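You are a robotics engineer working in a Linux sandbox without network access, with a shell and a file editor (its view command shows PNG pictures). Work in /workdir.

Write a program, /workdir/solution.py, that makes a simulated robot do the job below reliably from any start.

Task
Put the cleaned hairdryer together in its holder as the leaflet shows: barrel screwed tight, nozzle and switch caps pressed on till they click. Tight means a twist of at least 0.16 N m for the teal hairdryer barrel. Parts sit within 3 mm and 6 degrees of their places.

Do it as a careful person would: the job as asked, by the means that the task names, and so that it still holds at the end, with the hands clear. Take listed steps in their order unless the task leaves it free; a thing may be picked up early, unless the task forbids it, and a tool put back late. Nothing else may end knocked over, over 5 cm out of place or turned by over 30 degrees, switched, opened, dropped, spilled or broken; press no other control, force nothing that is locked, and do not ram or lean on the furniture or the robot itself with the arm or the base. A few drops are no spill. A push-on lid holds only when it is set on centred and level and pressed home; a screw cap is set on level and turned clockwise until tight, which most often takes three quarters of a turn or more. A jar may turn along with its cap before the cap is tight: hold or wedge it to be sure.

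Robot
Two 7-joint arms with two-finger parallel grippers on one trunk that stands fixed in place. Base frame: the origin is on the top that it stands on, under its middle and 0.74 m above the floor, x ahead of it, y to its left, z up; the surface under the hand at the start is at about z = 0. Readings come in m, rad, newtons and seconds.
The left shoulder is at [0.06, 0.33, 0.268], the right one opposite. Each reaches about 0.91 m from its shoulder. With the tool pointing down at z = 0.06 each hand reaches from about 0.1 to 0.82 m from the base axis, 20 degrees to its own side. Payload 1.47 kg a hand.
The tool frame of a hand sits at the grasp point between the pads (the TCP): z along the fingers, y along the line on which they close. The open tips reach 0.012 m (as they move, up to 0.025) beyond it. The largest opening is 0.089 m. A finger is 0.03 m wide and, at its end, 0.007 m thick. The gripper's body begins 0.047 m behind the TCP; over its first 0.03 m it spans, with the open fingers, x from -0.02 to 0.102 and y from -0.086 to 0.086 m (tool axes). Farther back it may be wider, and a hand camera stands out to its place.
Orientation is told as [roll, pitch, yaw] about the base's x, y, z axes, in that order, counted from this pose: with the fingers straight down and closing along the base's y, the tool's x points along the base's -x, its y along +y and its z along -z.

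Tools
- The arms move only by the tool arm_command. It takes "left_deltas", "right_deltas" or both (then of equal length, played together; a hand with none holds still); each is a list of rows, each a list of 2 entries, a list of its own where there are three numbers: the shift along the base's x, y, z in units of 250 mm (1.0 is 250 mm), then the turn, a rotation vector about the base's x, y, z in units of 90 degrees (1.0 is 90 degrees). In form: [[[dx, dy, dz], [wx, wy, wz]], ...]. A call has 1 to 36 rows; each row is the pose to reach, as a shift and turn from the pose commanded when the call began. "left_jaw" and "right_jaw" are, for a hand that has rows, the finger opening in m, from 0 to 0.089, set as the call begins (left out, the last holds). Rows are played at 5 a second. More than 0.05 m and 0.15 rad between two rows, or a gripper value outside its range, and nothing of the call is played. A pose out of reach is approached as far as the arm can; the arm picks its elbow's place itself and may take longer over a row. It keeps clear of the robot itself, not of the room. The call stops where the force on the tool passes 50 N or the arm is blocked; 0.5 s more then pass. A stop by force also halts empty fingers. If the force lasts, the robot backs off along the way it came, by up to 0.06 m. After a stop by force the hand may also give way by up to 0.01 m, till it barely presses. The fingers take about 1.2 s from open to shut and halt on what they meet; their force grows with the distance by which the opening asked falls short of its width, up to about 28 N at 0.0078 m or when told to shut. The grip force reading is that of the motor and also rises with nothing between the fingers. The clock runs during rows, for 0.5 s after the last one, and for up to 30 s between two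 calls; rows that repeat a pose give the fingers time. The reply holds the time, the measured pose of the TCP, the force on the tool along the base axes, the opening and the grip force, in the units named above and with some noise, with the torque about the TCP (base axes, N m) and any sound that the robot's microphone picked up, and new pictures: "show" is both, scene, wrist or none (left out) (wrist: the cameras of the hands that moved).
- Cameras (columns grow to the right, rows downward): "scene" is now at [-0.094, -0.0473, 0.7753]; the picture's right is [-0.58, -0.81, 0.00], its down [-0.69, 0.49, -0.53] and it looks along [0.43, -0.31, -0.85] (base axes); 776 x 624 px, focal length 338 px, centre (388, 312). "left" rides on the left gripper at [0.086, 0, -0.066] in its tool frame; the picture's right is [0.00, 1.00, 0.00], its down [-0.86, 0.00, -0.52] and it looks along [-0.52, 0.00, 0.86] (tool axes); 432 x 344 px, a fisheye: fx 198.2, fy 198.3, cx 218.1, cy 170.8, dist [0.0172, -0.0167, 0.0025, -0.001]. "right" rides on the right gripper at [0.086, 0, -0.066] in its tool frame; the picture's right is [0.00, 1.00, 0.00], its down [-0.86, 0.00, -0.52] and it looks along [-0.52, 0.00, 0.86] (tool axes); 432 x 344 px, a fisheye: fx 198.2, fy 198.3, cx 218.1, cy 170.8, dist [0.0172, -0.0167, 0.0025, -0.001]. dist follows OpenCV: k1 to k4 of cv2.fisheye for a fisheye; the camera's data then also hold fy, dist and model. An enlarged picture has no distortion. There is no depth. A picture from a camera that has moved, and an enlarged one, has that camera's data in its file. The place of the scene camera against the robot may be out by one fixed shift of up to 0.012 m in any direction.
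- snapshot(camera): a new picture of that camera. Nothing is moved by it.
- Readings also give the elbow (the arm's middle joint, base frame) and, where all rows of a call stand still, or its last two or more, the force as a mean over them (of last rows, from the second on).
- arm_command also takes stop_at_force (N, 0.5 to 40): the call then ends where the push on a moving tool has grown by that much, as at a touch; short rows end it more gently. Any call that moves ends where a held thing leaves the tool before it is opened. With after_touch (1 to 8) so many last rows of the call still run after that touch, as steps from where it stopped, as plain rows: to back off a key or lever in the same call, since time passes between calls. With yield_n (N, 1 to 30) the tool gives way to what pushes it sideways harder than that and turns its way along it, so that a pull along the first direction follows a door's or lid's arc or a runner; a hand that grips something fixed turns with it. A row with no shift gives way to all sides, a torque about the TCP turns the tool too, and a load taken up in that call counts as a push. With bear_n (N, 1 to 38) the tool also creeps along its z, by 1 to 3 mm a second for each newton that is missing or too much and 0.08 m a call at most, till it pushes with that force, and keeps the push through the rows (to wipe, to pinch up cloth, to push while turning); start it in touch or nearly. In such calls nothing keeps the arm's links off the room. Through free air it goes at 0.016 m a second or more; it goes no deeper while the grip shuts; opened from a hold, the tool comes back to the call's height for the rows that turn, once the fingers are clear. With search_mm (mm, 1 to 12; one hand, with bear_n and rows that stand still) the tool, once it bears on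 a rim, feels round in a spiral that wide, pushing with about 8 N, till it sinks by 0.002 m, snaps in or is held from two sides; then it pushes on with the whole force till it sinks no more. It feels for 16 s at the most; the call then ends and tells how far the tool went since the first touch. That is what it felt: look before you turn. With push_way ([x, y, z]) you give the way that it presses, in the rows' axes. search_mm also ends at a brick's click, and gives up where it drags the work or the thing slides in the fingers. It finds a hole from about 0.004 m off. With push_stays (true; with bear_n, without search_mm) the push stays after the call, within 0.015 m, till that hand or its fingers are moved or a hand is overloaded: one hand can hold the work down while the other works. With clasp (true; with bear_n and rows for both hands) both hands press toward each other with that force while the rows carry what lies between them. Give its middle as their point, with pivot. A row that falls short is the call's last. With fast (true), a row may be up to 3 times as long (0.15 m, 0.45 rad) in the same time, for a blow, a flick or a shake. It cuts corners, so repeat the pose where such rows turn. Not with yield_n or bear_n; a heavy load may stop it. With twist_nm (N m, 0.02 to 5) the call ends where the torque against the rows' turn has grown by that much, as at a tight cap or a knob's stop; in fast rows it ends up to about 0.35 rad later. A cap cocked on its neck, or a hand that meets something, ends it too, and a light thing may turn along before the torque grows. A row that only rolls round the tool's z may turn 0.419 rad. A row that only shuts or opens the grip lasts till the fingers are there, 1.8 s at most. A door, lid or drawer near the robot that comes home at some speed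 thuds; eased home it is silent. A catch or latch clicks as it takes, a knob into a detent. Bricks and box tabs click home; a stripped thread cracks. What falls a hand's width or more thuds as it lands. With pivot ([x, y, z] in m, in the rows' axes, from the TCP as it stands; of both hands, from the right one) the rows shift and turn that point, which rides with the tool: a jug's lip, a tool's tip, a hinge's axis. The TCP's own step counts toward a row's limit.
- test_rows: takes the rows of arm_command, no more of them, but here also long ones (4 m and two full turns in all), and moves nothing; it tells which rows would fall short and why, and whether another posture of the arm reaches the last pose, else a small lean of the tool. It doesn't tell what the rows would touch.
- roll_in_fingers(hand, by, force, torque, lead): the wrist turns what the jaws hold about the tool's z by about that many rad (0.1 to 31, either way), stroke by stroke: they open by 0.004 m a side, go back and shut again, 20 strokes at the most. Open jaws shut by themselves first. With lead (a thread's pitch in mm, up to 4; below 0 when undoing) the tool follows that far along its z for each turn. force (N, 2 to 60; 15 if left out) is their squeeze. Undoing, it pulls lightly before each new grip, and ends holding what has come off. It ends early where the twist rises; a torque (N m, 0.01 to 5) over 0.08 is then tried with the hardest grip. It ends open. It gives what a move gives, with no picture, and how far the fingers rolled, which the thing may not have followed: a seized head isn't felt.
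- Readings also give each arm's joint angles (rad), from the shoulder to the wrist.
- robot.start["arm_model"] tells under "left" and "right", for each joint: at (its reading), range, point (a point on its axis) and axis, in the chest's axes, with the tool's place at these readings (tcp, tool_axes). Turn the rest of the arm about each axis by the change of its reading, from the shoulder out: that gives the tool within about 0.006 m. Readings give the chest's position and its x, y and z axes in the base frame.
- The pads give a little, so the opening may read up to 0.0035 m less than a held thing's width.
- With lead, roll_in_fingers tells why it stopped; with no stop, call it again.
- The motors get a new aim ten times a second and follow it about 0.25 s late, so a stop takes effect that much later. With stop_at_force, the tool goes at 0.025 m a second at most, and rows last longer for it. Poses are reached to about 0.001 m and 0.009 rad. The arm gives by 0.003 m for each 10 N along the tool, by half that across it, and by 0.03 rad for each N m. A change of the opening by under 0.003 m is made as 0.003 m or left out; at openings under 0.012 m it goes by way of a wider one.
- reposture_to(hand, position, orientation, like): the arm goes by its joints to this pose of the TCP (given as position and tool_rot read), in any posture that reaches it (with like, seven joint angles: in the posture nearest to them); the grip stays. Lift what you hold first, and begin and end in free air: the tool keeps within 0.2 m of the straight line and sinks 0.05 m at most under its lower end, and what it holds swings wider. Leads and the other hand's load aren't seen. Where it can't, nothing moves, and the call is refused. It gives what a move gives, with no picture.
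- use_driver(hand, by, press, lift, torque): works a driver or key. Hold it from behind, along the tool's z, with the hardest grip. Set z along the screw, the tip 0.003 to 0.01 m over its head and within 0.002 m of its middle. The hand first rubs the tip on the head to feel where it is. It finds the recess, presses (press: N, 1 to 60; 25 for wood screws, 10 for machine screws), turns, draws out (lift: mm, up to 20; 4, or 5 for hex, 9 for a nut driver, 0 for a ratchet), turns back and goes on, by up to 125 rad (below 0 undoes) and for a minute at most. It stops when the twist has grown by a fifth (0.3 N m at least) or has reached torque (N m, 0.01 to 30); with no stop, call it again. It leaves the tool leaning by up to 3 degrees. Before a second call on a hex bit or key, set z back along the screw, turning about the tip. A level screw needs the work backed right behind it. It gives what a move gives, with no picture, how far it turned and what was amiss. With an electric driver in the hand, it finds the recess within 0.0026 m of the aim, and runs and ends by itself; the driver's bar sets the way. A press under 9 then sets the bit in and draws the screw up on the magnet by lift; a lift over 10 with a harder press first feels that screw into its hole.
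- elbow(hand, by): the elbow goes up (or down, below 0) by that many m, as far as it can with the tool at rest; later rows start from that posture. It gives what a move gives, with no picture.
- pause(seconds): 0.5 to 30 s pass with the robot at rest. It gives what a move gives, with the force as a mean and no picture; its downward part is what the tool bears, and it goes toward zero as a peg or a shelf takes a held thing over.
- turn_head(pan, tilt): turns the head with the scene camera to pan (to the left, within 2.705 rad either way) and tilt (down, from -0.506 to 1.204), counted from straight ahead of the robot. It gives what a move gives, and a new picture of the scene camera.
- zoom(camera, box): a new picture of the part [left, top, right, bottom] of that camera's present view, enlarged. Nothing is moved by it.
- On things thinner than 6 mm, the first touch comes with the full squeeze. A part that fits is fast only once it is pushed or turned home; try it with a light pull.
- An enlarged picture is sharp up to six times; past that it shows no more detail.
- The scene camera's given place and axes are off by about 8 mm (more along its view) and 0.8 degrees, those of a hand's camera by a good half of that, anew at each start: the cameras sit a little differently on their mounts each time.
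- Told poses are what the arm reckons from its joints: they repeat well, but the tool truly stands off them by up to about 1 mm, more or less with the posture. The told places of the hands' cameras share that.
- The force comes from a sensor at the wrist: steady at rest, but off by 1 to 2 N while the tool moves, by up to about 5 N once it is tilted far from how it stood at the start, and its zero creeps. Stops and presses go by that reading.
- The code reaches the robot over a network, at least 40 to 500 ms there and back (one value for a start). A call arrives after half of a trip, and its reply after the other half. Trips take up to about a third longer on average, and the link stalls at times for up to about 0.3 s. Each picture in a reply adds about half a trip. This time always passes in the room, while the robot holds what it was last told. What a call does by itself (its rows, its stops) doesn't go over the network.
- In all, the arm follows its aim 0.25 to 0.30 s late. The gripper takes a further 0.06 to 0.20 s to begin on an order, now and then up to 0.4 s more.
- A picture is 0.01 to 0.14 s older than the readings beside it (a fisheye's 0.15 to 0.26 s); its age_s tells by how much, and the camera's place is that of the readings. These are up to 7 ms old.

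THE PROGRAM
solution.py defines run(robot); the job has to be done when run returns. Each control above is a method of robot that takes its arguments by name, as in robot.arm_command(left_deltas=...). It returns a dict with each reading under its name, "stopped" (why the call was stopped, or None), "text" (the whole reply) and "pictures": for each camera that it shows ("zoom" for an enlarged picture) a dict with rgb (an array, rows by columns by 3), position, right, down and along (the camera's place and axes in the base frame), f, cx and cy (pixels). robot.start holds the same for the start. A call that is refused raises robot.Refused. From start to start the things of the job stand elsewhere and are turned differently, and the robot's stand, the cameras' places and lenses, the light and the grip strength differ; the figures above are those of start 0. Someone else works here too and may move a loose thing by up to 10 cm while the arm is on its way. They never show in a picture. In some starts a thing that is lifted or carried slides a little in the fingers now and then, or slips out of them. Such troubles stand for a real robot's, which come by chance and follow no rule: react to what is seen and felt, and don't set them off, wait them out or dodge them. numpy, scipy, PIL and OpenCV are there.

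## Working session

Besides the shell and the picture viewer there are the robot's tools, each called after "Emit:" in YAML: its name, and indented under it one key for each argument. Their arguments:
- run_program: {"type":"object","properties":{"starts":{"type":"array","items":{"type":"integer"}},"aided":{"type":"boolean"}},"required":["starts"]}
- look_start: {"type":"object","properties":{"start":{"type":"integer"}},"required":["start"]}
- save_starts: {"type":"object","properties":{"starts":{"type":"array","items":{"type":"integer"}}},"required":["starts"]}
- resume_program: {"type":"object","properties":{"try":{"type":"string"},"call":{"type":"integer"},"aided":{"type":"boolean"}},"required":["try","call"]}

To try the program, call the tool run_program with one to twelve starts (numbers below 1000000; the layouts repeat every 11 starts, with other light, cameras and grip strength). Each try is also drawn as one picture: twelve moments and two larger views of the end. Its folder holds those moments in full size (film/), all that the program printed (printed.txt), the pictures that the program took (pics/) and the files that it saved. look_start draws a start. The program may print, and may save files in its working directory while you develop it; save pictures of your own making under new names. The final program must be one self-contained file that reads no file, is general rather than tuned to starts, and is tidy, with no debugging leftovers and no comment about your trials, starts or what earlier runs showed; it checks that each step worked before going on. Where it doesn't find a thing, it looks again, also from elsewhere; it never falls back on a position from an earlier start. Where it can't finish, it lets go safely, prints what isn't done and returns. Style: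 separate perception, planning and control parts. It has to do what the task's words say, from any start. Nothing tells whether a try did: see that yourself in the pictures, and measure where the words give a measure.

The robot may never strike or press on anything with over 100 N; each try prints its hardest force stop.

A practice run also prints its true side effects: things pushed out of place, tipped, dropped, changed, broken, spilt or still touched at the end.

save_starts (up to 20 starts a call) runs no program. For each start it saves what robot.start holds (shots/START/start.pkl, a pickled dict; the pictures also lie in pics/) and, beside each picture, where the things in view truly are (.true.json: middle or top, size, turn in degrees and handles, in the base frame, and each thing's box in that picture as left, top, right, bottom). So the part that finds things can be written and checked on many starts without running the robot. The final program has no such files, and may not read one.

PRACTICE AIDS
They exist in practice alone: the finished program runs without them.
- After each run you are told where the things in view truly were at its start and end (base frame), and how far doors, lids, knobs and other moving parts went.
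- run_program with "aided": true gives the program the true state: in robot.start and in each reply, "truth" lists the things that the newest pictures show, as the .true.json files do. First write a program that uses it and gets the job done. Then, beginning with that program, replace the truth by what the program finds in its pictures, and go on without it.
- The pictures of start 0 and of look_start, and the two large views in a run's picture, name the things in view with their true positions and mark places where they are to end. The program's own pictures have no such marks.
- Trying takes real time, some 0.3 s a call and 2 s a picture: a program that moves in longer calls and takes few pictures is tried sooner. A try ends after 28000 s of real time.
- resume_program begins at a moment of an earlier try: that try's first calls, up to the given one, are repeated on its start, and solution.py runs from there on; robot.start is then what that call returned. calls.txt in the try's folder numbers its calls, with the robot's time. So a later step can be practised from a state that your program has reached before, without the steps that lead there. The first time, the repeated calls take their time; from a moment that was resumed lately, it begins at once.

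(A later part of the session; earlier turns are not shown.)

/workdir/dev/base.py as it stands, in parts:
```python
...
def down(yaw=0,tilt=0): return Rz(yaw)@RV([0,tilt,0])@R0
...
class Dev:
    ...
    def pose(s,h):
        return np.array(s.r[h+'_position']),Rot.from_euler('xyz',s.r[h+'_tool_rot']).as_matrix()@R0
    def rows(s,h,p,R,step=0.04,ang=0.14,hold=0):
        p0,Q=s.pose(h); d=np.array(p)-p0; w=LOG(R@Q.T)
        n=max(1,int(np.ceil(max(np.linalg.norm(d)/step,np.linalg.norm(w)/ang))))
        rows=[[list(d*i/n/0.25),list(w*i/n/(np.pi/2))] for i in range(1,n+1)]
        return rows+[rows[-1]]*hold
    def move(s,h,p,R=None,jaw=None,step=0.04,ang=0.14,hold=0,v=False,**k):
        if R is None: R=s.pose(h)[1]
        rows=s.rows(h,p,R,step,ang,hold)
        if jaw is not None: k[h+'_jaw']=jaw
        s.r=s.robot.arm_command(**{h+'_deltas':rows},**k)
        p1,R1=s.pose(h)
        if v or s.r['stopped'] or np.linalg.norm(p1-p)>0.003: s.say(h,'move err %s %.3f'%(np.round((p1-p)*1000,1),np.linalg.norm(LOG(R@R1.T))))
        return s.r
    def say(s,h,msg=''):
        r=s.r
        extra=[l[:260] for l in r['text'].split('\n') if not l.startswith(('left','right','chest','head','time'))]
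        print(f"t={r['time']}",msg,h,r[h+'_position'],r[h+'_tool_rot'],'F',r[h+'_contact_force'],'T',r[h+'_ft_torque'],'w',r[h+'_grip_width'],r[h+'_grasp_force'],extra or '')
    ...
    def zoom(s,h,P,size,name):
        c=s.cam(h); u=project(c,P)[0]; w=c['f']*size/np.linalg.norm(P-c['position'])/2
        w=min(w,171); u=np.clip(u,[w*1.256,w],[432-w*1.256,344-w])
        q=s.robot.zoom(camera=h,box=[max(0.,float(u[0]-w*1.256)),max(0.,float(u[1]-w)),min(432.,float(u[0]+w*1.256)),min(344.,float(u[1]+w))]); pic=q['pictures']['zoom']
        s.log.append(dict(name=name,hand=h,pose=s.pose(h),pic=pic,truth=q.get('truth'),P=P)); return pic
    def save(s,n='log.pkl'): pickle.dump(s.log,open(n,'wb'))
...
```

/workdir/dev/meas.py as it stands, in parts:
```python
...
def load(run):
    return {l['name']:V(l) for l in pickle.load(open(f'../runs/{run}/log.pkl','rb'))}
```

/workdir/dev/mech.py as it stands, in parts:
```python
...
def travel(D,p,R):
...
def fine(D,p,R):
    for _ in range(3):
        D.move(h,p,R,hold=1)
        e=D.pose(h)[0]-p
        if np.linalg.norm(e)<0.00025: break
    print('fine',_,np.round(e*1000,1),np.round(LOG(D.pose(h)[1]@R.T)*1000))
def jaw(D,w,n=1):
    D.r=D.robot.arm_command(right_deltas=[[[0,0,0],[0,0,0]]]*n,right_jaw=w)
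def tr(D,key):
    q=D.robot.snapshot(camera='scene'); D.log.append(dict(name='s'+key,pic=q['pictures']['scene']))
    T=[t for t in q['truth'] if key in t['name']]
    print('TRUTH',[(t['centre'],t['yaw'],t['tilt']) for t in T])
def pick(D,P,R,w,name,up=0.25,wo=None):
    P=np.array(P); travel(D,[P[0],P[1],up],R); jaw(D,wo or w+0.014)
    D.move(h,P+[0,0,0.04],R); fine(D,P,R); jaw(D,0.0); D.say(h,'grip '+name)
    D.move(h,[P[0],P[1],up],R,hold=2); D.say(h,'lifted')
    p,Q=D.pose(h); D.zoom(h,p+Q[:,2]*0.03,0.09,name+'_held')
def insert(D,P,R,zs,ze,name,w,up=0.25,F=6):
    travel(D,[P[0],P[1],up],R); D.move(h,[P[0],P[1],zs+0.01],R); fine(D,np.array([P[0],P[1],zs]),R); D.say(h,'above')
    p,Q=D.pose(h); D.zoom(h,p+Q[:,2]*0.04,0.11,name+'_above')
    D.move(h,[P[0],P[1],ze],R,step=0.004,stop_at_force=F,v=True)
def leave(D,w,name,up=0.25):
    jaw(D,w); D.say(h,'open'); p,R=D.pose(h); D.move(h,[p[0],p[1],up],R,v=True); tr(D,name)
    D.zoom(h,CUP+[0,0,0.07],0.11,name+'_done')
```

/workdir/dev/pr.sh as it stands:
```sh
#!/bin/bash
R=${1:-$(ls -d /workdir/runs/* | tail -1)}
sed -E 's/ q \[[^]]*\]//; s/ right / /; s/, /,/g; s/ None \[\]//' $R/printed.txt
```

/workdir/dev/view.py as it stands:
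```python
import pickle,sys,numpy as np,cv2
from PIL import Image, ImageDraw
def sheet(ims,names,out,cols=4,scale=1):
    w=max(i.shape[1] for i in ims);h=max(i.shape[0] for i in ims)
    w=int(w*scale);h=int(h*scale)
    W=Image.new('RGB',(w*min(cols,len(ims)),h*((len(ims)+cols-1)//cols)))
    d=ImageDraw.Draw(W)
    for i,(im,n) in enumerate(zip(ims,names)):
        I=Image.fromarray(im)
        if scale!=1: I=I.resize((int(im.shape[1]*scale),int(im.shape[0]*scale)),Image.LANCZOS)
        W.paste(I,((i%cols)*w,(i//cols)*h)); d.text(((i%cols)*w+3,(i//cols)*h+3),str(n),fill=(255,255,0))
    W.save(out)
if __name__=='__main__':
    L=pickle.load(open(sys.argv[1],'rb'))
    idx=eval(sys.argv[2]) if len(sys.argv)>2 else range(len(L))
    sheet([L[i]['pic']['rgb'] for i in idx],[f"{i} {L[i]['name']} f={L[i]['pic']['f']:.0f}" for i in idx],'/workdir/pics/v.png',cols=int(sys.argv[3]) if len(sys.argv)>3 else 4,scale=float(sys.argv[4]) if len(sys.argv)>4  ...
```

View /workdir/pics/leaf.png

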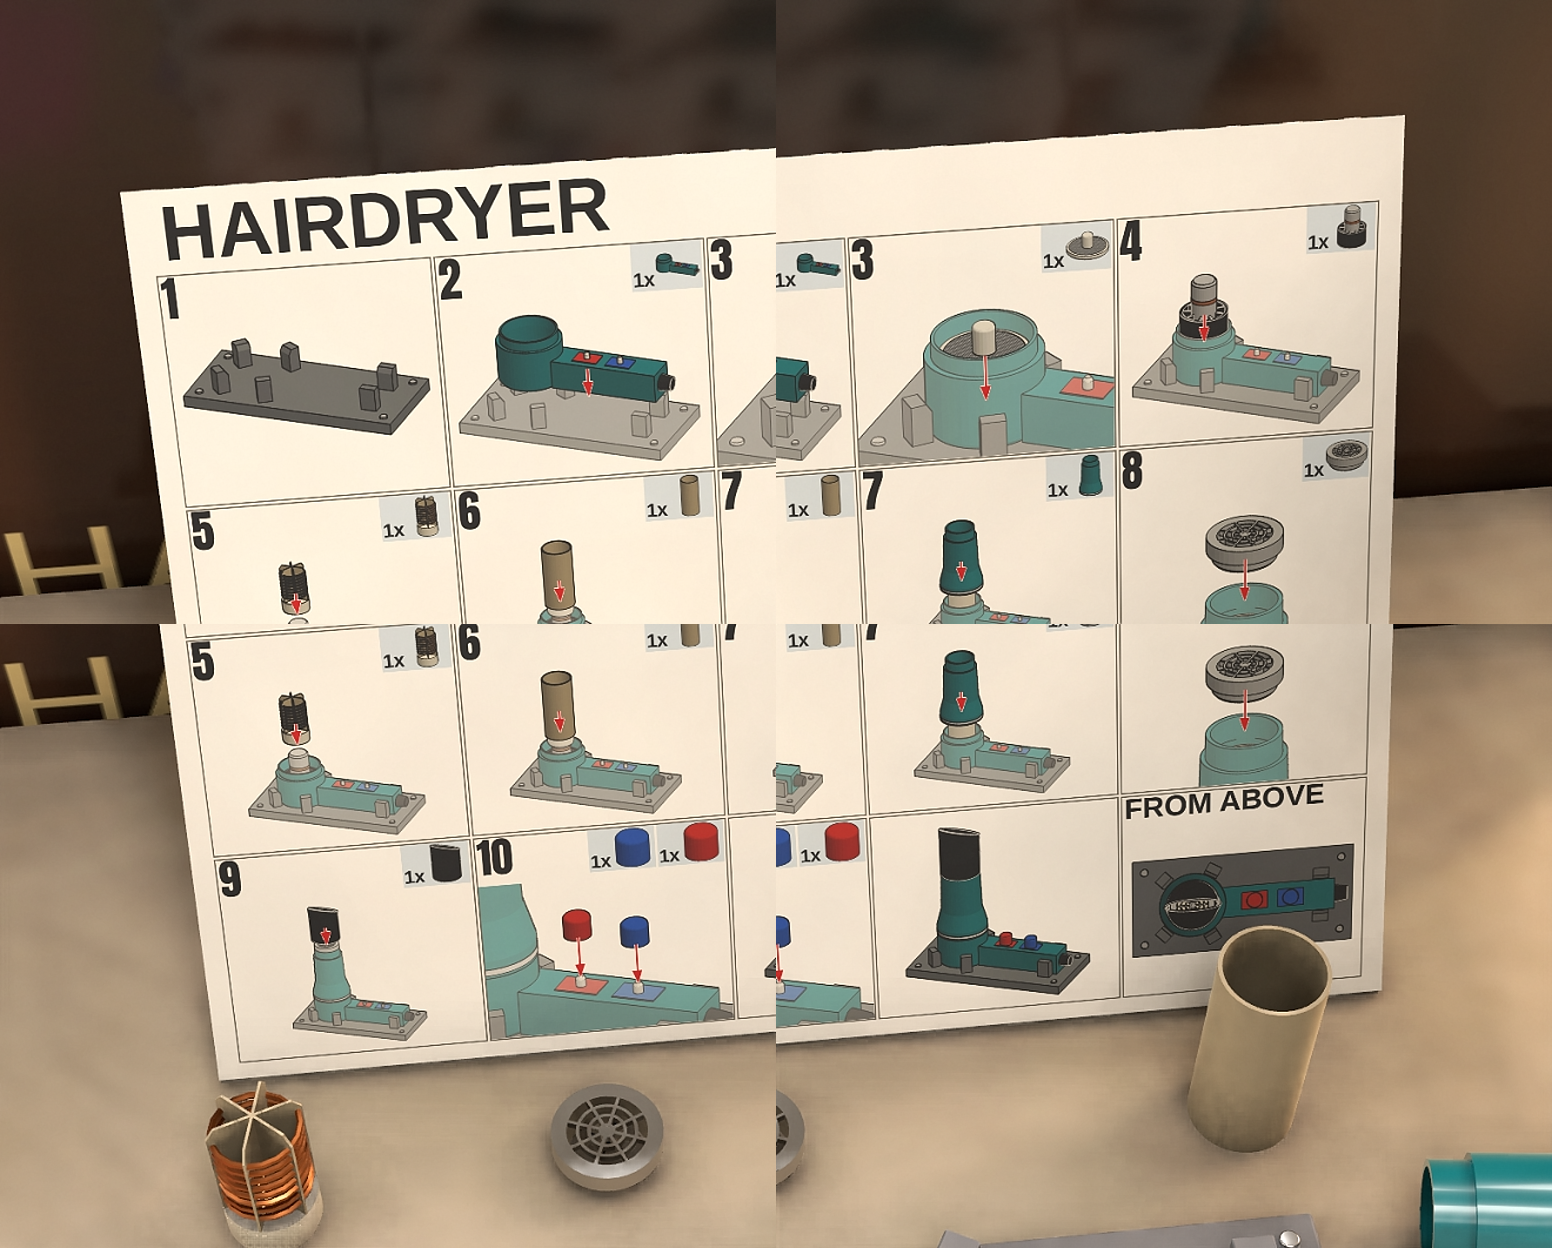

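```bash
cd /workdir/dev; python3 -c "
import pickle
Q=pickle.load(open('Q2.pkl','rb')); print({k:round(float(v),2) for k,v in Q.items()})
"; sed -n 1,60p m5.py | cut -c1-220; ls -la
```

```text
{'tx': 4.49, 'ty': -1.96, 'tz': 2.33, 'wx': -0.93, 'wy': 6.68, 'wz': 1.79, 'fx': 183.04, 'fy': 33.91, 'fr': 25.6, 'fz': 3.65, 'fri': 22.8, 'gx': 441.61, 'gy': -39.54, 'gr': 22.1, 'gz': 14.98, 'gri': 15.7, 'sx': 441.58, 'sy': -237.25, 'sr': 21.0, 'sz': 90.45, 'sri': 19.39, 'hx': 334.12, 'hy': -90.8, 'hyaw': -89.81, 'x0': -59.82, 'x1': 158.52, 'w': 49.27, 't': 11.18, 'ux': 177.61, 'uy': -178.6, 'uyaw': 84.3, 'ri': 27.49, 'ro': 28.47, 'rz': 53.69, 'R': 32.21, 'Rz': 44.0, 'pz': 29.6, 'p1': 62.26, 'p2': 98.26, 'pl': 12.97, 'pw': 8.98, 'hw': 16.0, 'hl': 143.0, 'hz': 28.0, 'pr': 40.0, 'pa': 60.0, 'pb': 135.0, 'pw2': 6.5, 'rz2': 36.0, 'px': 130.0, 'py': 24.0, 'pt': 4.5, 'sz2': 29.0}
from meas import *
VS=load('008_start1'); Q0=pickle.load(open('Q2.pkl','rb'))
def part(name,xy,feats,init,Ss=(8,5,3,2),fixxy=False,views=None):
    Q=dict(Q0); Q.update(X=xy[0],Y=xy[1]); Q.update(init)
    g=lambda Q,k: Q[k] if isinstance(k,str) else k
    def fn(Q,e):
        c=(Q['X'],Q['Y']); o=[]
        for f in feats:
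            if len(f)==3: o.append(circle(c,g(Q,f[0]),g(Q,f[1]),e,f[2]))
            else: o.append(sil(c,*[g(Q,k) for k in f],e))
        return cat(o)
    J=[(v,fn) for n,v in VS.items() if n.startswith(name) and n[-1]!='w' and (views is None or n[-1] in views)]
    print(name); Q=fit(J,Q,([] if fixxy else ['X','Y'])+list(init),Ss=Ss); return J,Q
out=[]
def keep(J,Q,i):
    draw([J[i]],Q,'/tmp/a.png'); from PIL import Image; out.append(np.array(Image.open('/tmp/a.png')))
J,Q=part('filter',(183,34),[('r','z','f'),('r','z','n'),('r',0,'n'),('ri','zi','n'),('rk','zi','n'),('rk',6,'rk',17),('rt','zt','f')],dict(r=25.5,z=3.6,ri=22.7,zi=3.6,rk=6.5,rt=5.5,zt=21),Ss=(4,3,2)); keep(J,Q,-1)
J,Q=part('grille',(441.6,-39.6),[('r','z','a'),('ri','z','a'),('r','zb','n')],dict(r=22,z=15.5,ri=15.7,zb=6),views='056'); keep(J,Q,-1)
J,Q=part('sleeve',(441.6,-237.2),[('r','z','f'),('ri','z','a'),('r',0,'n'),('r',5,'r',85)],dict(r=21,z=91,ri=19.4),views='0456',Ss=(3,2)); keep(J,Q,-1)
J,Q=part('cap',(274,100),[('r',0,'n'),('r',1,'r',11),('rt','z','f')],dict(r=8,rt=7.3,z=13.5),views='0124567'); keep(J,Q,-1)
J,Q=part('nozzle',(242,-401),[('r',0,'n'),('r',2,'r',20),('r','z','n')],dict(r=26,z=24),Ss=(8,5,3,2)); keep(J,Q,1)
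J,Q=part('coil',(428,91),[('r',0,'n'),('r',1,'r',16),('r','z','n')],dict(r=18.5,z=20),views='02456'); keep(J,Q,-1)
J,Q=part('motor',(90,50),[('r',0,'n'),('r',1,'r',22),('r','z','n'),('ri','z','n'),('rc',40,'rc',58),('rt',65,'f'),('rc','b0','n'),('rc','b1','n')],dict(r=25.5,z=25,ri=23,rc=13.5,rt=11.5,b0=38,b1=42),Ss=(10,6,4,2)); keep(
out.append(VS['barrel5'].p['rgb'])
sheet(out,['']*8,'../pics/v.png')
total 120
drwxr-xr-x 2 agent agent 4096 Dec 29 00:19 .
drwxr-xr-x 7 agent agent 4096 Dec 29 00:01 ..
-rw-r--r-- 1 agent agent  572 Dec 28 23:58 Q1.pkl
-rw-r--r-- 1 agent agent 1127 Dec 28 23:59 Q2.pkl
-rw-r--r-- 1 agent agent 3551 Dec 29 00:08 base.py
-rw-r--r-- 1 agent agent 1144 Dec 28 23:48 e1.py
-rw-r--r-- 1 agent agent  423 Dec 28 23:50 e2.py
-rw-r--r-- 1 agent agent 1272 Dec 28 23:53 e3.py
-rw-r--r-- 1 agent agent 1716 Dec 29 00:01 e4.py
-rw-r--r-- 1 agent agent 1064 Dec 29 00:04 e5.py
-rw-r--r-- 1 agent agent 1726 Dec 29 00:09 e6.py
-rw-r--r-- 1 agent agent  548 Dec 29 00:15 e7.py
-rw-r--r-- 1 agent agent  821 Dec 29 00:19 e8.py
-rw-r--r-- 1 agent agent 2077 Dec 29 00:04 kin.py
-rw-r--r-- 1 agent agent 5628 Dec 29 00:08 lib.py
-rw-r--r-- 1 agent agent  843 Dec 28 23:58 m1.py
-rw-r--r-- 1 agent agent 1013 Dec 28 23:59 m2.py
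-rw-r--r-- 1 agent agent 1593 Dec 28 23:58 m3.py
-rw-r--r-- 1 agent agent 1098 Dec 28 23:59 m4.py
-rw-r--r-- 1 agent agent 1957 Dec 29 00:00 m5.py
-rw-r--r-- 1 agent agent 1127 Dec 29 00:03 m6.py
-rw-r--r-- 1 agent agent 2008 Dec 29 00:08 m7.py
-rw-r--r-- 1 agent agent  778 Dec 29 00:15 m8.py
-rw-r--r-- 1 agent agent 4689 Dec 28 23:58 meas.py
-rw-r--r-- 1 agent agent 2153 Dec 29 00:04 mech.py
-rw-r--r-- 1 agent agent 1970 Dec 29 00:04 model1.py
-rwxr-xr-x 1 agent agent  136 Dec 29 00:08 pr.sh
-rw-r--r-- 1 agent agent  959 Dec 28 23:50 view.py
```

```bash
cd /workdir/dev; cat > e9.py <<'EOF'
def run(robot):
    D=Dev(robot)
    try:
        jaw(D,0.066); p,R=D.pose(h); D.move(h,[p[0],p[1],0.27],R); 
        C=np.array([0.3348,-0.0888,0]); R=down(np.pi+0.72)
        pick(D,[0.4416,-0.0395,0.031],down(np.pi+1.2),0.044,'grille',up=0.26)
        insert(D,C,R,0.2,0.175,'grille',0.044,up=0.26); leave(D,0.056,'grille',up=0.27)
        y=np.radians(-59)
        pick(D,[0.242,-0.401,0.031],down(y+np.pi),0.052,'nozzle',up=0.27)
        R=down(HY+np.pi)
        insert(D,C,R,0.212,0.17,'nozzle',0.052,up=0.27)
        for i in range(8):
            p=D.pose(h)[0]; D.move(h,p-[0,0,0.0015],R,hold=1,v=True)
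            if D.r['right_contact_force'][2]>38: break
        p,Q=D.pose(h); D.zoom(h,p+Q[:,2]*0.0,0.11,'nozzle_pressed')
        leave(D,0.066,'nozzle',up=0.30)
        tr(D,'housing')
    finally: D.save()
EOF
cat base.py kin.py model1.py mech.py e9.py > ../solution.py
```

```text
(no output)
```

Emit:
resume_program:
  try: "013_start1"
  call: 222
  aided: true

```text
start 1: the program ran to its end; ended at 401 s after 52 calls; force stops 0; side effects: none; picture: runs/014_start1/film.png
truly, at the start (base frame, m): teal hairdryer housing middle [0.184, -0.118, 0.027], turned 84.0 degrees; white lint filter middle [0.183, 0.034, 0.011], turned 46.0 degrees; hairdryer fan motor middle [0.09, 0.05, 0.033], turned -105.0 degrees; copper heater coil middle [0.428, 0.091, 0.034], turned -71.0 degrees; beige mica sleeve middle [0.442, -0.237, 0.046], turned -10.0 degrees; steel front grille middle [0.442, -0.04, 0.008], turned 113.0 degrees; teal hairdryer barrel middle [0.36, -0.339, 0.028], turned 168.0 degrees; black hairdryer nozzle middle [0.242, -0.401, 0.031], turned -59.0 degrees; red switch cap middle [0.274, 0.1, 0.007], turned -94.0 degrees; blue switch cap middle [0.321, 0.15, 0.007], turned 134.0 degrees; empty tissue box middle [0.71, -0.1, 0.441], turned 94.0 degrees; leaflet middle [0.586, -0.097, 0.133], turned -90.0 degrees; desk bell middle [0.7, 0.25, 0.428], turned 90.0 degrees; snake plant middle [0.7, -0.47, 0.575], turned 90.0 degrees; pink gift box lid flap middle [0.315, 0.223, 0.002], turned to 0.0 degrees (shut 90.0, open 0.0)
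truly, at the end (base frame, m): teal hairdryer housing middle [0.335, -0.151, 0.039], turned -90.0 degrees; copper heater coil middle [0.335, -0.09, 0.106], turned -139.0 degrees; beige mica sleeve middle [0.334, -0.089, 0.095], turned 121.0 degrees; steel front grille middle [0.335, -0.09, 0.162], turned 86.0 degrees; teal hairdryer barrel middle [0.335, -0.09, 0.109], turned 118.0 degrees; black hairdryer nozzle middle [0.335, -0.09, 0.183], turned -90.0 degrees; red switch cap middle [0.274, 0.1, 0.007], turned -94.0 degrees; blue switch cap middle [0.321, 0.15, 0.007], turned 134.0 degrees; pink gift box right front ear middle [0.199, 0.654, 0.002], turned to -0.0 degrees (shut 90.0, open 0.0); pink gift box right side middle [0.199, 0.542, 0.002], turned to 0.0 degrees (shut 90.0, open 0.0); leaflet middle [0.586, -0.097, 0.133], turned -90.0 degrees; pink gift box front wall middle [0.315, 0.653, 0.002], turned to -0.0 degrees (shut 90.0, open 0.0); pink gift box middle [0.315, 0.542, 0.002], turned -180.0 degrees; pink gift box wall top middle [0.315, 0.681, 0.002], turned to -0.0 degrees (shut 90.0, open 0.0); pink gift box inner wall middle [0.315, 0.708, 0.002], turned to -0.0 degrees (shut 90.0, open 0.0); pink gift box right back ear middle [0.199, 0.431, 0.002], turned to 0.0 degrees (shut 90.0, open 0.0)
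truly, parts that move: pink gift box lid flap turns from 90 (shut) to 0 (open) degrees: 0 at the start, 0 to 0 on the way, 0 at the end; pink gift box right front ear turns from 90 (shut) to 0 (open) degrees: -0 at the start, -0 to -0 on the way, -0 at the end; pink gift box right side turns from 90 (shut) to 0 (open) degrees: 0 at the start, 0 to 0 on the way, 0 at the end; pink gift box front wall turns from 90 (shut) to 0 (open) degrees: -0 at the start, -0 to -0 on the way, -0 at the end; pink gift box wall top turns from 90 (shut) to 0 (open) degrees: -0 at the start, -0 to -0 on the way, -0 at the end; pink gift box inner wall turns from 90 (shut) to 0 (open) degrees: -0 at the start, -0 to -0 on the way, -0 at the end; pink gift box right back ear turns from 90 (shut) to 0 (open) degrees: 0 at the start, 0 to 0 on the way, 0 at the end; pink gift box back wall turns from 90 (shut) to 0 (open) degrees: -0 at the start, -0 to -0 on the way, -0 at the end
2] 0.002 right [0.3351, -0.0887, 0.2702] [-0.002, 0.003, -2.419] F [-0.1, 0.1, 0.2] T [0.01, -0.02, -0.02] w 0.0555 0.1 
TRUTH [([0.335, -0.089, 0.162], 86.0, 0)]
fine 2 [-0.6  0.7 -1. ] [-3.  1.  0.]
t=377.0 grip nozzle right [0.2416, -0.4004, 0.0304] [-0.003, -0.003, 2.11] F [-0.8, 0.1, 0.2] T [-0.01, -0.12, -0.02] w 0.0512 27.0 
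t=379.2 lifted right [0.2423, -0.401, 0.2701] [-0.002, 0.0, 2.119] F [-0.5, 0.2, -0.2] T [-0.02, -0.07, -0.02] w 0.0512 26.9 
fine 2 [ 0.4 -0.4 -0.3] [-3.  2.  2.]
t=386.5 above right [0.3352, -0.0892, 0.2117] [0.002, 0.003, 1.576] F [-0.3, 0.3, -0.1] T [-0.03, -0.05, -0.01] w 0.0512 27.5 
t=389.1 move err [ 0.3 -0.3 16.1] 0.003 right [0.3351, -0.0891, 0.1861] [0.0, -0.003, 1.576] F [-0.1, -0.4, 0.6] T [0.0, -0.07, -0.01] w 0.0512 27.6 ["stopped in row 10 (right hand): the force on the tool changed by as much as was asked; the commanded pose now lies on the row's line, as far along as the tool got"]
t=390.1 move err [0.1 0.1 1.6] 0.007 right [0.3352, -0.089, 0.1862] [0.0, -0.004, 1.569] F [-0.8, -0.9, 2.7] T [-0.02, -0.06, 0.04] w 0.0512 27.7 
t=391.1 move err [0.1 0.3 1. ] 0.005 right [0.3353, -0.0887, 0.1857] [0.001, 0.005, 1.576] F [-1.7, -1.3, 6.1] T [-0.11, 0.02, -0.05] w 0.0512 26.9 
t=392.2 move err [ 0.2 -0.4  1.2] 0.004 right [0.3355, -0.0891, 0.1854] [-0.002, -0.003, 1.576] F [-2.4, -0.6, 7.7] T [-0.08, 0.01, -0.01] w 0.0512 27.7 
t=393.2 move err [-0.1  0.2  0.8] 0.004 right [0.3354, -0.0889, 0.1847] [-0.002, -0.003, 1.576] F [-1.8, -1.9, 9.8] T [-0.13, 0.03, -0.02] w 0.0512 27.4 
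t=394.2 move err [0.2 0.2 1.2] 0.007 right [0.3356, -0.0887, 0.1844] [0.0, 0.004, 1.569] F [-3.2, -1.8, 11.7] T [-0.09, 0.12, 0.03] w 0.0512 27.8 
t=395.2 move err [ 0.2 -0.1 -0.8] 0.005 right [0.3358, -0.0888, 0.1821] [0.005, 0.0, 1.576] F [-3.1, -1.0, 10.8] T [-0.13, 0.08, -0.03] w 0.0512 27.0 
t=396.3 move err [-0.3  0.1  1.3] 0.006 right [0.3355, -0.0887, 0.1819] [-0.005, 0.002, 1.576] F [-2.7, -2.6, 13.5] T [-0.2, 0.08, -0.03] w 0.0512 27.6 
t=397.3 move err [0.6 0.2 1.5] 0.003 right [0.3361, -0.0885, 0.1819] [0.002, 0.0, 1.576] F [-3.8, -3.5, 16.0] T [-0.18, 0.03, -0.01] w 0.0512 27.7 
t=399.5 open right [0.3356, -0.0888, 0.1817] [0.003, 0.002, 1.576] F [-0.7, -0.2, 0.4] T [0.05, -0.12, -0.02] w 0.066 0.1 
t=400.7 move err [-1.4 -0.7 -7.6] 0.002 right [0.3342, -0.0895, 0.2924] [0.002, 0.0, 1.576] F [-0.5, -0.2, 0.7] T [0.04, -0.09, -0.01] w 0.066 0.2 
TRUTH [([0.335, -0.09, 0.183], -90.0, 0)]
TRUTH [([0.335, -0.151, 0.039], -90.0, 0)]
```

```bash
cd /workdir/dev; ./pr.sh | head -12; python3 view.py ../runs/014_start1/log.pkl "[i for i in range(len(L)) if L[i]['name'][0]!='s']" 4
```

```text
travel dq [-0.25  0.    0.25 -0.   -0.01 -0.    0.01] None
fine 2 [0.2 0.1 1. ] [-1. -2.  3.]
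t=352.1 grip grille [0.4418,-0.0394,0.032] [0.002,0.0,-1.939] F [-0.7,-0.7,0.2] T [0.12,-0.1,-0.01] w 0.0423 27.8 
t=354.4 lifted [0.4407,-0.0393,0.2599] [0.002,0.0,-1.939] F [0.3,-0.3,0.2] T [0.06,0.03,-0.02] w 0.0423 27.2 
travel dq [-0.33 -0.02  0.3   0.    0.12  0.   -0.1 ] None
fine 2 [-0.2 -0.1 -0.1] [-4.  5.  5.]
t=360.2 above [0.3346,-0.0889,0.1999] [0.0,-0.006,-2.417] F [-0.3,0.0,0.0] T [0.02,-0.05,-0.01] w 0.0423 27.5 
t=362.1 move err [ 0.7  0.4 11.1] 0.004 [0.3355,-0.0884,0.1861] [-0.002,0.002,-2.419] F [-0.4,0.0,0.5] T [0.05,-0.06,-0.01] w 0.0423 26.8 ["stopped in row 6 (right hand): the force on the tool changed by as much as was asked; the commanded pose now lies on the row's line,as far along as the tool got"]
t=363.4 open [0.3356,-0.0886,0.186] [-0.002,0.002,-2.417] F [-0.3,-0.5,-0.1] T [0.08,-0.05,-0.01] w 0.0555 0.1 
t=364.6 move err [-0.5 -0.1  0.2] 0.002 [0.3351,-0.0887,0.2702] [-0.002,0.003,-2.419] F [-0.1,0.1,0.2] T [0.01,-0.02,-0.02] w 0.0555 0.1 
TRUTH [([0.335,-0.089,0.162],86.0,0)]
fine 2 [-0.6  0.7 -1. ] [-3.  1.  0.]
```

View /workdir/pics/v.png

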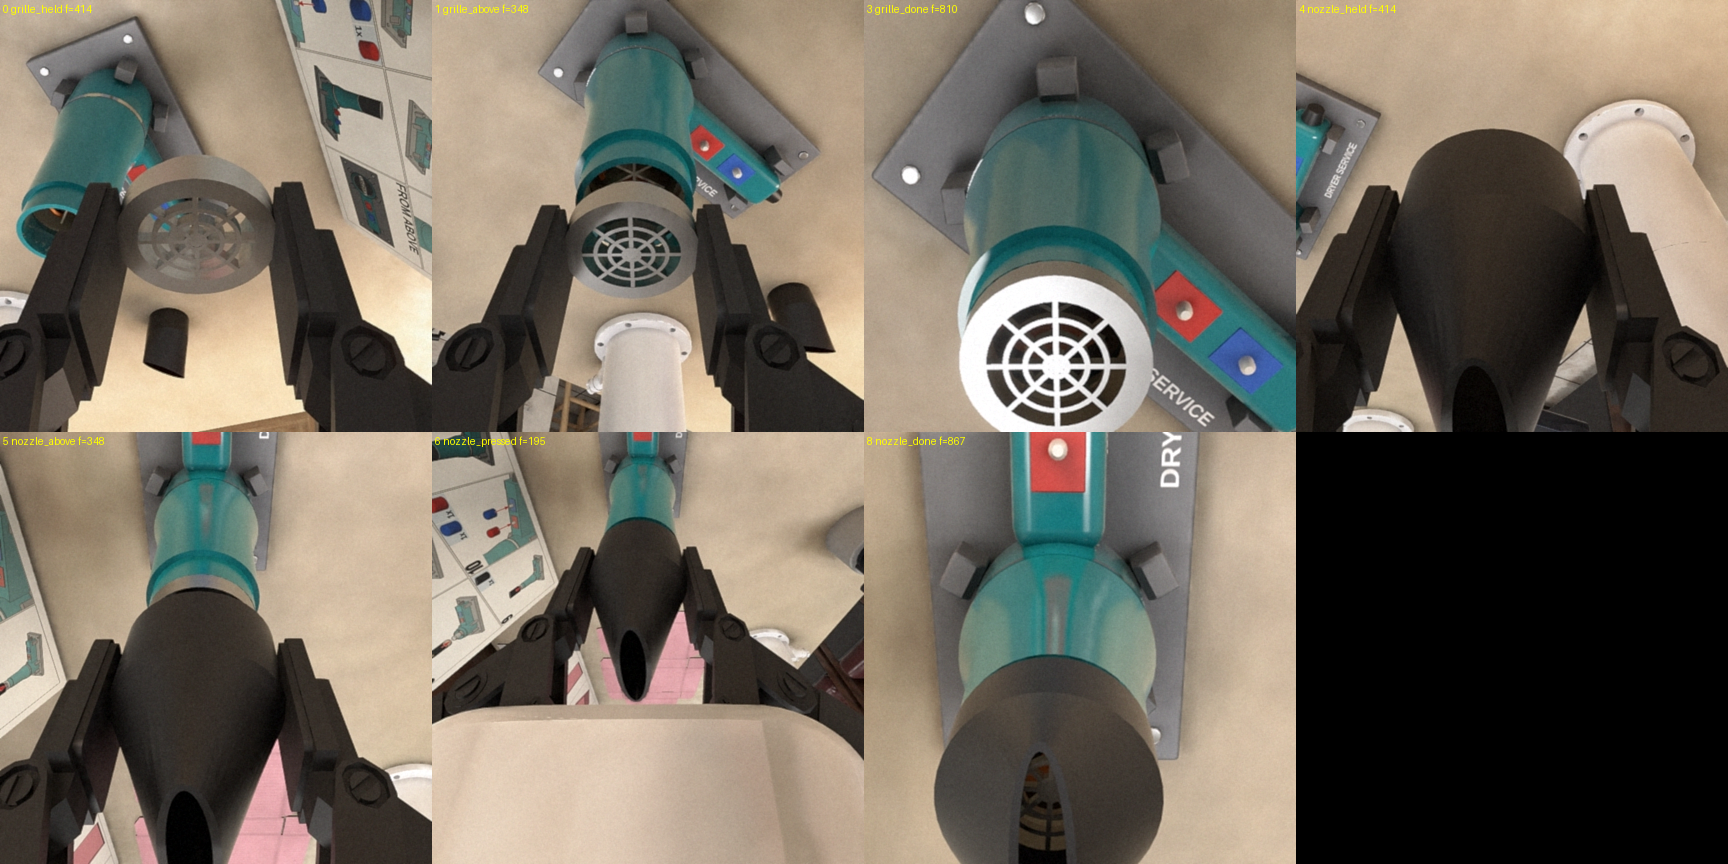

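```bash
cd /workdir/dev; tail -9 ../runs/014_start1/calls.txt; cat > e10.py <<'EOF'
def run(robot):
    D=Dev(robot)
    try:
        R=down(HY+np.pi); Z=[[[0,0,0],[0,0,0]]]
        for F in (18,24,30):
            D.r=robot.arm_command(right_deltas=Z*6,bear_n=F); D.say(h,'bear %d'%F)
        leave(D,0.066,'nozzle',up=0.28)
        C=np.array([0.335,-0.0895,0]); e=np.array([np.cos(HY),np.sin(HY),0]); L=np.radians(25)
        for name,xy,d in (('red',(0.274,0.100),0.062),('blue',(0.321,0.150),0.098)):
            R=down(np.pi+1.0,-L); print(R[:,2],R[:,0])
            off=lambda R: -R[:,2]*0.025+R[:,0]*0.006
            pick(D,np.array([xy[0],xy[1],0.006])+off(R),R,0.016,name,up=0.27,wo=0.035)
            R=down(HY+np.pi,-L); P=C+e*d+off(R)
            travel(D,P+e*0.03+[0,0,0.25],R); D.move(h,P+e*0.03+[0,0,0.09],R); fine(D,P+[0,0,0.064],R); D.say(h,'above')
            p,Q=D.pose(h); D.zoom(h,p+Q[:,2]*0.03,0.07,name+'_above')
            D.move(h,P+[0,0,0.044],R,step=0.004,stop_at_force=3,v=True)
            for F in (6,12,18):
                D.r=robot.arm_command(right_deltas=Z*5,bear_n=F,push_way=[0,0,-1]); D.say(h,'bear %d'%F)
                p,Q=D.pose(h); D.zoom(h,p+Q[:,2]*0.03,0.07,name+'_%d'%F)
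            jaw(D,0.026); D.move(h,P+e*0.02+[0,0,0.09],R); p,Q=D.pose(h); D.zoom(h,C+e*d+[0,0,0.045],0.07,name+'_done'); print([t for t in D.log[-1]['truth'] if 'cap' in t['name']])
            D.move(h,P+e*0.03+[0,0,0.25],R)
    finally: D.save()
EOF
cat base.py kin.py model1.py mech.py e10.py > ../solution.py
```

```text
266 395.2 s arm_command
267 396.3 s arm_command
268 397.3 s arm_command
269 397.4 s zoom
270 399.5 s arm_command
271 400.7 s arm_command
272 400.8 s snapshot
273 400.9 s zoom
274 401.0 s snapshot
```

```bash
cd /workdir/dev; sed -i 's/+R\[:,0\]\*0.006/-R[:,0]*0.006/' e10.py; cat base.py kin.py model1.py mech.py e10.py > ../solution.py
```

```text
(no output)
```

Emit:
resume_program:
  try: "014_start1"
  call: 269
  aided: true

```text
start 1: the program ran to its end; ended at 479 s after 61 calls; force stops 0; side effects: none; picture: runs/015_start1/film.png
truly, at the start (base frame, m): teal hairdryer housing middle [0.184, -0.118, 0.027], turned 84.0 degrees; white lint filter middle [0.183, 0.034, 0.011], turned 46.0 degrees; hairdryer fan motor middle [0.09, 0.05, 0.033], turned -105.0 degrees; copper heater coil middle [0.428, 0.091, 0.034], turned -71.0 degrees; beige mica sleeve middle [0.442, -0.237, 0.046], turned -10.0 degrees; steel front grille middle [0.442, -0.04, 0.008], turned 113.0 degrees; teal hairdryer barrel middle [0.36, -0.339, 0.028], turned 168.0 degrees; black hairdryer nozzle middle [0.242, -0.401, 0.031], turned -59.0 degrees; red switch cap middle [0.274, 0.1, 0.007], turned -94.0 degrees; blue switch cap middle [0.321, 0.15, 0.007], turned 134.0 degrees; empty tissue box middle [0.71, -0.1, 0.441], turned 94.0 degrees; leaflet middle [0.586, -0.097, 0.133], turned -90.0 degrees; desk bell middle [0.7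, 0.25, 0.428], turned 90.0 degrees; snake plant middle [0.7, -0.47, 0.575], turned 90.0 degrees; pink gift box lid flap middle [0.315, 0.223, 0.002], turned to 0.0 degrees (shut 90.0, open 0.0)
truly, at the end (base frame, m): teal hairdryer housing middle [0.336, -0.151, 0.039], turned -90.0 degrees; steel front grille middle [0.336, -0.09, 0.162], turned 87.0 degrees; teal hairdryer barrel middle [0.336, -0.09, 0.109], turned 118.0 degrees; black hairdryer nozzle middle [0.336, -0.09, 0.177], turned -89.0 degrees; red switch cap middle [0.336, -0.152, 0.05], turned 119.0 degrees; blue switch cap middle [0.335, -0.188, 0.05], turned -13.0 degrees; pink gift box right front ear middle [0.199, 0.654, 0.002], turned to -0.0 degrees (shut 90.0, open 0.0); pink gift box right side middle [0.199, 0.542, 0.002], turned to 0.0 degrees (shut 90.0, open 0.0); pink gift box front wall middle [0.315, 0.653, 0.002], turned to -0.0 degrees (shut 90.0, open 0.0); pink gift box middle [0.315, 0.542, 0.002], turned -180.0 degrees; pink gift box wall top middle [0.315, 0.681, 0.002], turned to -0.0 degrees (shut 90.0, open 0.0); leaflet middle [0.586, -0.097, 0.133], turned -90.0 degrees; pink gift box inner wall middle [0.315, 0.708, 0.002], turned to -0.0 degrees (shut 90.0, open 0.0); pink gift box right back ear middle [0.199, 0.431, 0.002], turned to 0.0 degrees (shut 90.0, open 0.0); pink gift box back wall middle [0.315, 0.43, 0.002], turned to -0.0 degrees (shut 90.0, open 0.0); pink gift box left front ear middle [0.431, 0.654, 0.002], turned to -0.0 degrees (shut 90.0, open 0.0)
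truly, parts that move: pink gift box lid flap turns from 90 (shut) to 0 (open) degrees: 0 at the start, 0 to 0 on the way, 0 at the end; pink gift box right front ear turns from 90 (shut) to 0 (open) degrees: -0 at the start, -0 to -0 on the way, -0 at the end; pink gift box right side turns from 90 (shut) to 0 (open) degrees: 0 at the start, 0 to 0 on the way, 0 at the end; pink gift box front wall turns from 90 (shut) to 0 (open) degrees: -0 at the start, -0 to -0 on the way, -0 at the end; pink gift box wall top turns from 90 (shut) to 0 (open) degrees: -0 at the start, -0 to -0 on the way, -0 at the end; pink gift box inner wall turns from 90 (shut) to 0 (open) degrees: -0 at the start, -0 to -0 on the way, -0 at the end; pink gift box right back ear turns from 90 (shut) to 0 (open) degrees: 0 at the start, 0 to 0 on the way, 0 at the end; pink gift box back wall turns from 90 (shut) to 0 (open) degrees: -0 at the start, -0 to -0 on the way, -0 at the end
58, -0.1563, 0.0749] [-0.004, -0.44, 1.574] F [-3.7, -1.0, 12.1] T [-0.12, 0.01, -0.02] w 0.0156 27.9 
t=436.9 bear 18 right [0.3356, -0.1566, 0.0739] [-0.004, -0.441, 1.576] F [-6.1, -0.5, 18.0] T [-0.14, 0.12, 0.01] w 0.0156 27.7 ['heard: snap']
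t=439.6 move err [-0.4  0.2 -6. ] 0.005 right [0.3349, -0.1764, 0.1092] [-0.004, -0.433, 1.576] F [-0.5, 0.6, 0.2] T [-0.08, -0.09, -0.04] w 0.0256 0.0 
[{'name': 'red switch cap', 'centre': [0.335, -0.152, 0.05], 'size': [0.016, 0.016, 0.014], 'yaw': 119.0, 'tilt': 0, 'foot_top_z': [0.043, 0.057]}, {'name': 'blue switch cap', 'centre': [0.321, 0.15, 0.007], 'size': [0.016, 0.016, 0.014], 'yaw': 134.0, 'tilt': 0, 'foot_top_z': [0.0, 0.014]}]
[-0.22834162 -0.355621   -0.90630779] [ 0.48968019  0.76263171 -0.42261826]
travel dq [-0.1   0.01  0.26  0.   -0.16  0.    0.07] None
fine 2 [-0.1 -0.2  0. ] [-7.  0. -6.]
t=454.6 grip blue right [0.3238, 0.1541, 0.0312] [0.004, -0.442, -2.149] F [-0.3, 0.0, 0.3] T [0.02, -0.07, 0.0] w 0.0159 27.5 
t=456.8 lifted right [0.3235, 0.1545, 0.2704] [-0.009, -0.436, -2.135] F [-0.5, -0.1, 0.0] T [0.02, -0.09, 0.01] w 0.0159 28.5 
travel dq [ 0.19 -0.01 -0.15  0.01 -0.11 -0.05  0.1 ] None
fine 2 [-0.7 -0.5  0.6] [ 4.  2. -4.]
t=467.4 above right [0.3347, -0.1931, 0.0898] [0.002, -0.44, 1.569] F [-0.5, 0.9, 0.6] T [-0.16, -0.1, -0.04] w 0.0159 27.2 
t=469.3 move err [-0.5 -0.2  6.1] 0.003 right [0.3349, -0.1928, 0.0753] [0.0, -0.438, 1.572] F [-0.5, 0.5, 1.8] T [-0.1, -0.12, -0.05] w 0.0159 27.7 ["stopped in row 6 (right hand): the force on the tool changed by as much as was asked; the commanded pose now lies on the row's line, as far along as the tool got"]
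t=471.0 bear 6 right [0.3359, -0.1924, 0.0752] [0.0, -0.438, 1.575] F [-2.0, 0.6, 6.3] T [-0.1, -0.08, -0.05] w 0.0159 28.0 
t=472.7 bear 12 right [0.3364, -0.1923, 0.075] [0.0, -0.44, 1.575] F [-3.6, -0.5, 11.8] T [-0.1, 0.01, -0.02] w 0.0159 28.6 
t=474.4 bear 18 right [0.3361, -0.1925, 0.074] [0.002, -0.441, 1.574] F [-6.4, -1.4, 18.2] T [-0.06, 0.13, 0.0] w 0.0159 27.5 ['heard: snap']
t=477.2 move err [-0.6 -0.1 -6. ] 0.007 right [0.3348, -0.2127, 0.1092] [-0.005, -0.431, 1.576] F [0.1, 1.2, 0.2] T [-0.17, -0.01, -0.01] w 0.0256 0.1 
[{'name': 'red switch cap', 'centre': [0.336, -0.152, 0.05], 'size': [0.016, 0.016, 0.014], 'yaw': 119.0, 'tilt': 0, 'foot_top_z': [0.043, 0.057]}, {'name': 'blue switch cap', 'centre': [0.335, -0.188, 0.05], 'size': [0.016, 0.016, 0.014], 'yaw': -13.0, 'tilt': 0, 'foot_top_z': [0.043, 0.057]}]
```

```bash
cd /workdir/dev; ./pr.sh | head -12; python3 view.py ../runs/015_start1/log.pkl "[i for i in range(len(L)) if L[i]['name'][0]!='s']" 5 0.8
```

```text
t=399.2 bear 18 [0.3361,-0.0882,0.1818] [0.0,0.0,1.576] F [-4.0,-3.8,17.7] T [-0.18,0.04,-0.02] w 0.0512 26.7 
t=401.1 bear 24 [0.3371,-0.0877,0.1811] [0.0,-0.002,1.576] F [-5.4,-4.5,23.3] T [-0.19,0.14,-0.03] w 0.0512 27.1 
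t=402.9 bear 30 [0.3368,-0.0877,0.1757] [0.001,-0.002,1.576] F [-6.0,-4.3,23.2] T [-0.25,0.24,-0.03] w 0.0512 27.5 ['heard: snap']
t=404.5 open [0.3366,-0.0877,0.1757] [0.001,-0.002,1.576] F [-0.3,0.3,0.0] T [-0.03,-0.05,-0.01] w 0.066 0.0 
t=405.8 move err [ -1.8  -1.9 -12.1] 0.001 [0.3348,-0.0896,0.2679] [0.0,-0.003,1.576] F [-0.4,0.1,0.1] T [-0.01,-0.08,-0.01] w 0.066 0.0 
TRUTH [([0.335,-0.089,0.177],-90.0,0)]
[-0.22834162 -0.355621   -0.90630779] [ 0.48968019  0.76263171 -0.42261826]
travel dq [-0.19  0.01  0.25  0.   -0.08 -0.    0.06] None
fine 0 [-0.2 -0.1  0. ] [ 1. -4. -0.]
t=417.3 grip red [0.2767,0.1041,0.0311] [0.003,-0.433,-2.143] F [-0.6,-0.2,0.0] T [0.03,-0.09,0.01] w 0.0156 28.3 
t=419.6 lifted [0.2766,0.1045,0.2706] [-0.005,-0.434,-2.14] F [-0.4,0.0,0.5] T [0.05,-0.09,0.0] w 0.0156 27.7 
travel dq [ 0.13  0.   -0.1  -0.   -0.07 -0.03  0.06] None
```

View /workdir/pics/v.png

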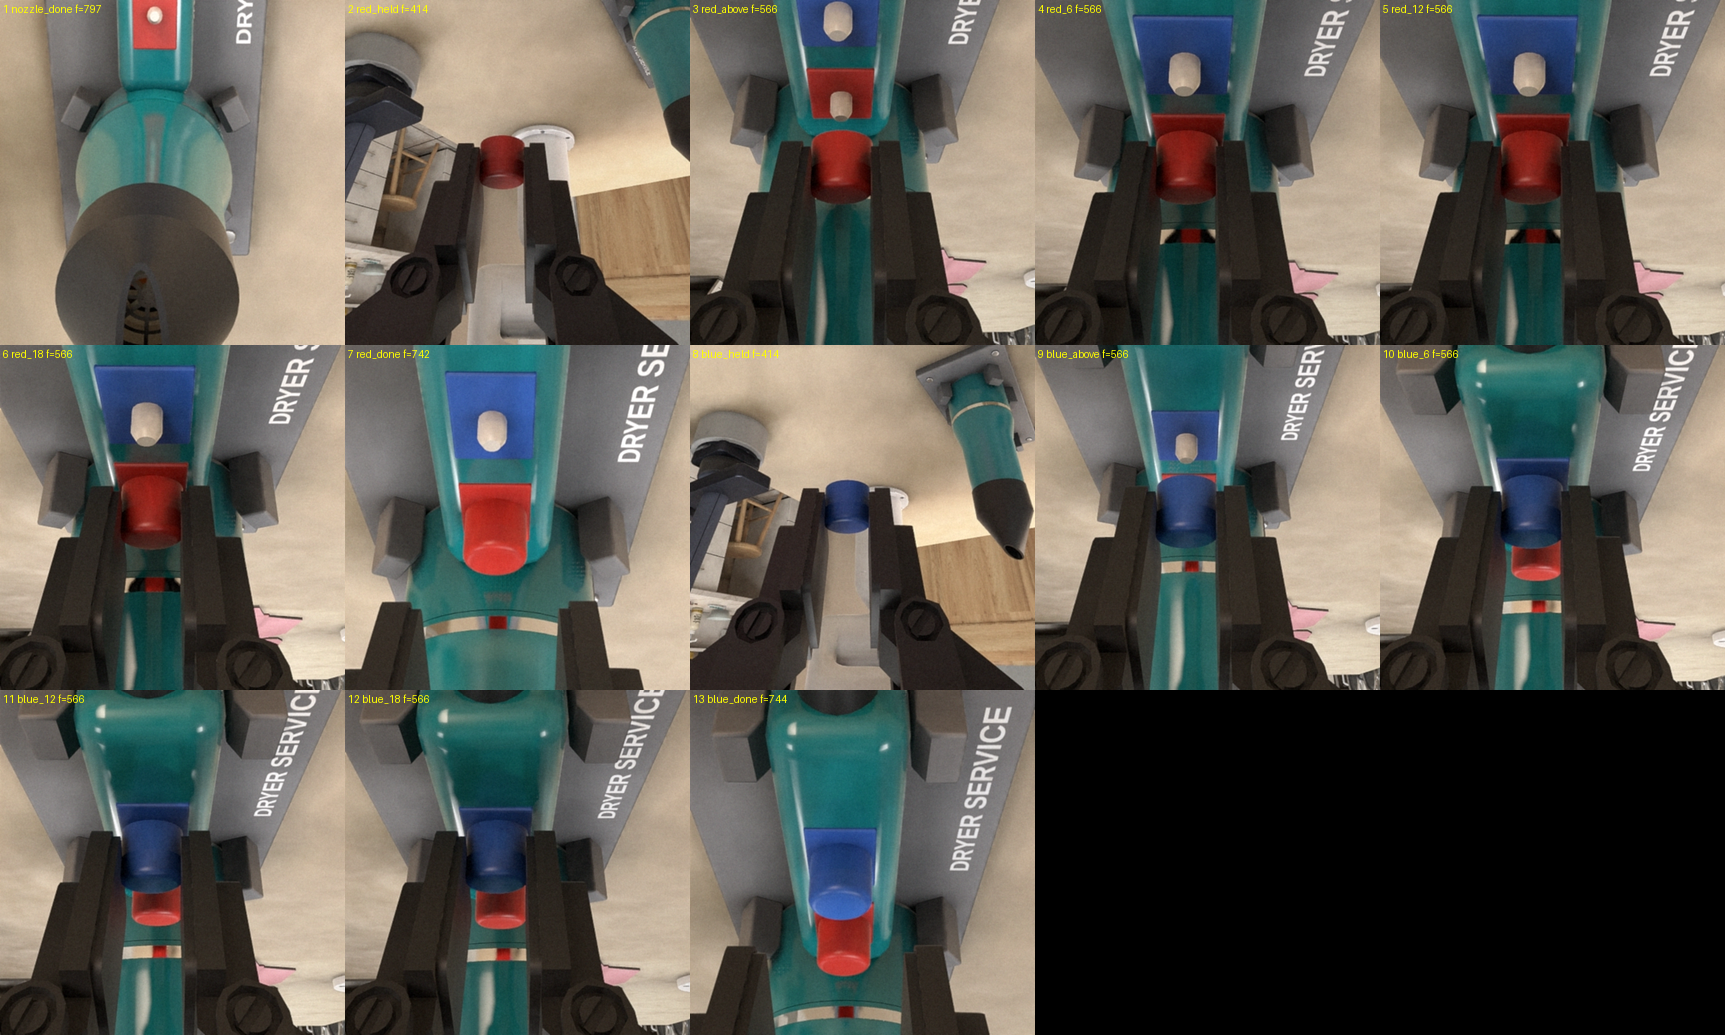

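```bash
cd /workdir
cd dev; python3 -c "
import pickle
L=pickle.load(open('../runs/008_start1/log.pkl','rb'))
print([(i,l['name']) for i,l in enumerate(L) if l['name'][-1]=='w'][:8])
"; python3 view.py ../runs/008_start1/log.pkl "[i for i in range(len(L)) if L[i]['name'][-1]=='w'][:6]" 3 1.2; python3 -c "
import json,pickle
for s in range(11):
    T=json.load(open(f'../shots/{s}/pics/000_scene.true.json'))['things']
    S=pickle.load(open(f'../shots/{s}/start.pkl','rb'))
    print(s,S['left_position'],S['right_position'],[(t['centre'],t['size'],t['yaw']) for t in T if 'leaflet' in t['name']])
"
```

```text
[(1, 'holder0w'), (3, 'holder1w'), (5, 'holder2w'), (7, 'holder3w'), (9, 'holder4w'), (11, 'holder5w'), (13, 'holder6w'), (15, 'holder7w')]
0 [0.4622, -0.0208, 0.2528] [0.068, -0.7304, 0.2541] []
1 [0.4622, 0.0057, 0.3541] [0.3901, -0.3619, 0.3147] [([0.586, -0.097, 0.133], [0.42, 0.193, 0.265], -90.0)]
2 [0.463, -0.0199, 0.3411] [0.3414, -0.5049, 0.3581] [([0.592, -0.22, 0.133], [0.42, 0.193, 0.265], -90.0)]
3 [0.4566, -0.0776, 0.2851] [0.0681, -0.7309, 0.3552] [([0.584, -0.311, 0.133], [0.42, 0.193, 0.265], -91.0)]
4 [0.4557, -0.0785, 0.2681] [0.1856, -0.7103, 0.3194] [([0.592, -0.32, 0.133], [0.42, 0.193, 0.265], -90.0)]
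5 [0.4625, -0.0166, 0.3289] [0.3838, -0.5132, 0.3189] [([0.592, -0.32, 0.133], [0.42, 0.193, 0.265], -90.0)]
6 [0.3879, -0.0508, 0.3186] [0.0682, -0.7302, 0.2563] []
7 [0.459, -0.059, 0.2497] [0.068, -0.7302, 0.3299] [([0.587, -0.29, 0.133], [0.42, 0.193, 0.265], -91.0)]
8 [0.4625, -0.0138, 0.337] [0.4001, -0.5007, 0.3218] [([0.591, -0.274, 0.133], [0.42, 0.193, 0.265], -91.0)]
9 [0.4607, -0.0439, 0.2278] [0.0684, -0.7303, 0.3495] [([0.542, 0.19, 0.133], [0.42, 0.193, 0.265], -90.0)]
10 [0.3879, -0.0565, 0.3] [0.1858, -0.7104, 0.3565] [([0.592, -0.22, 0.133], [0.42, 0.193, 0.265], -90.0)]
```

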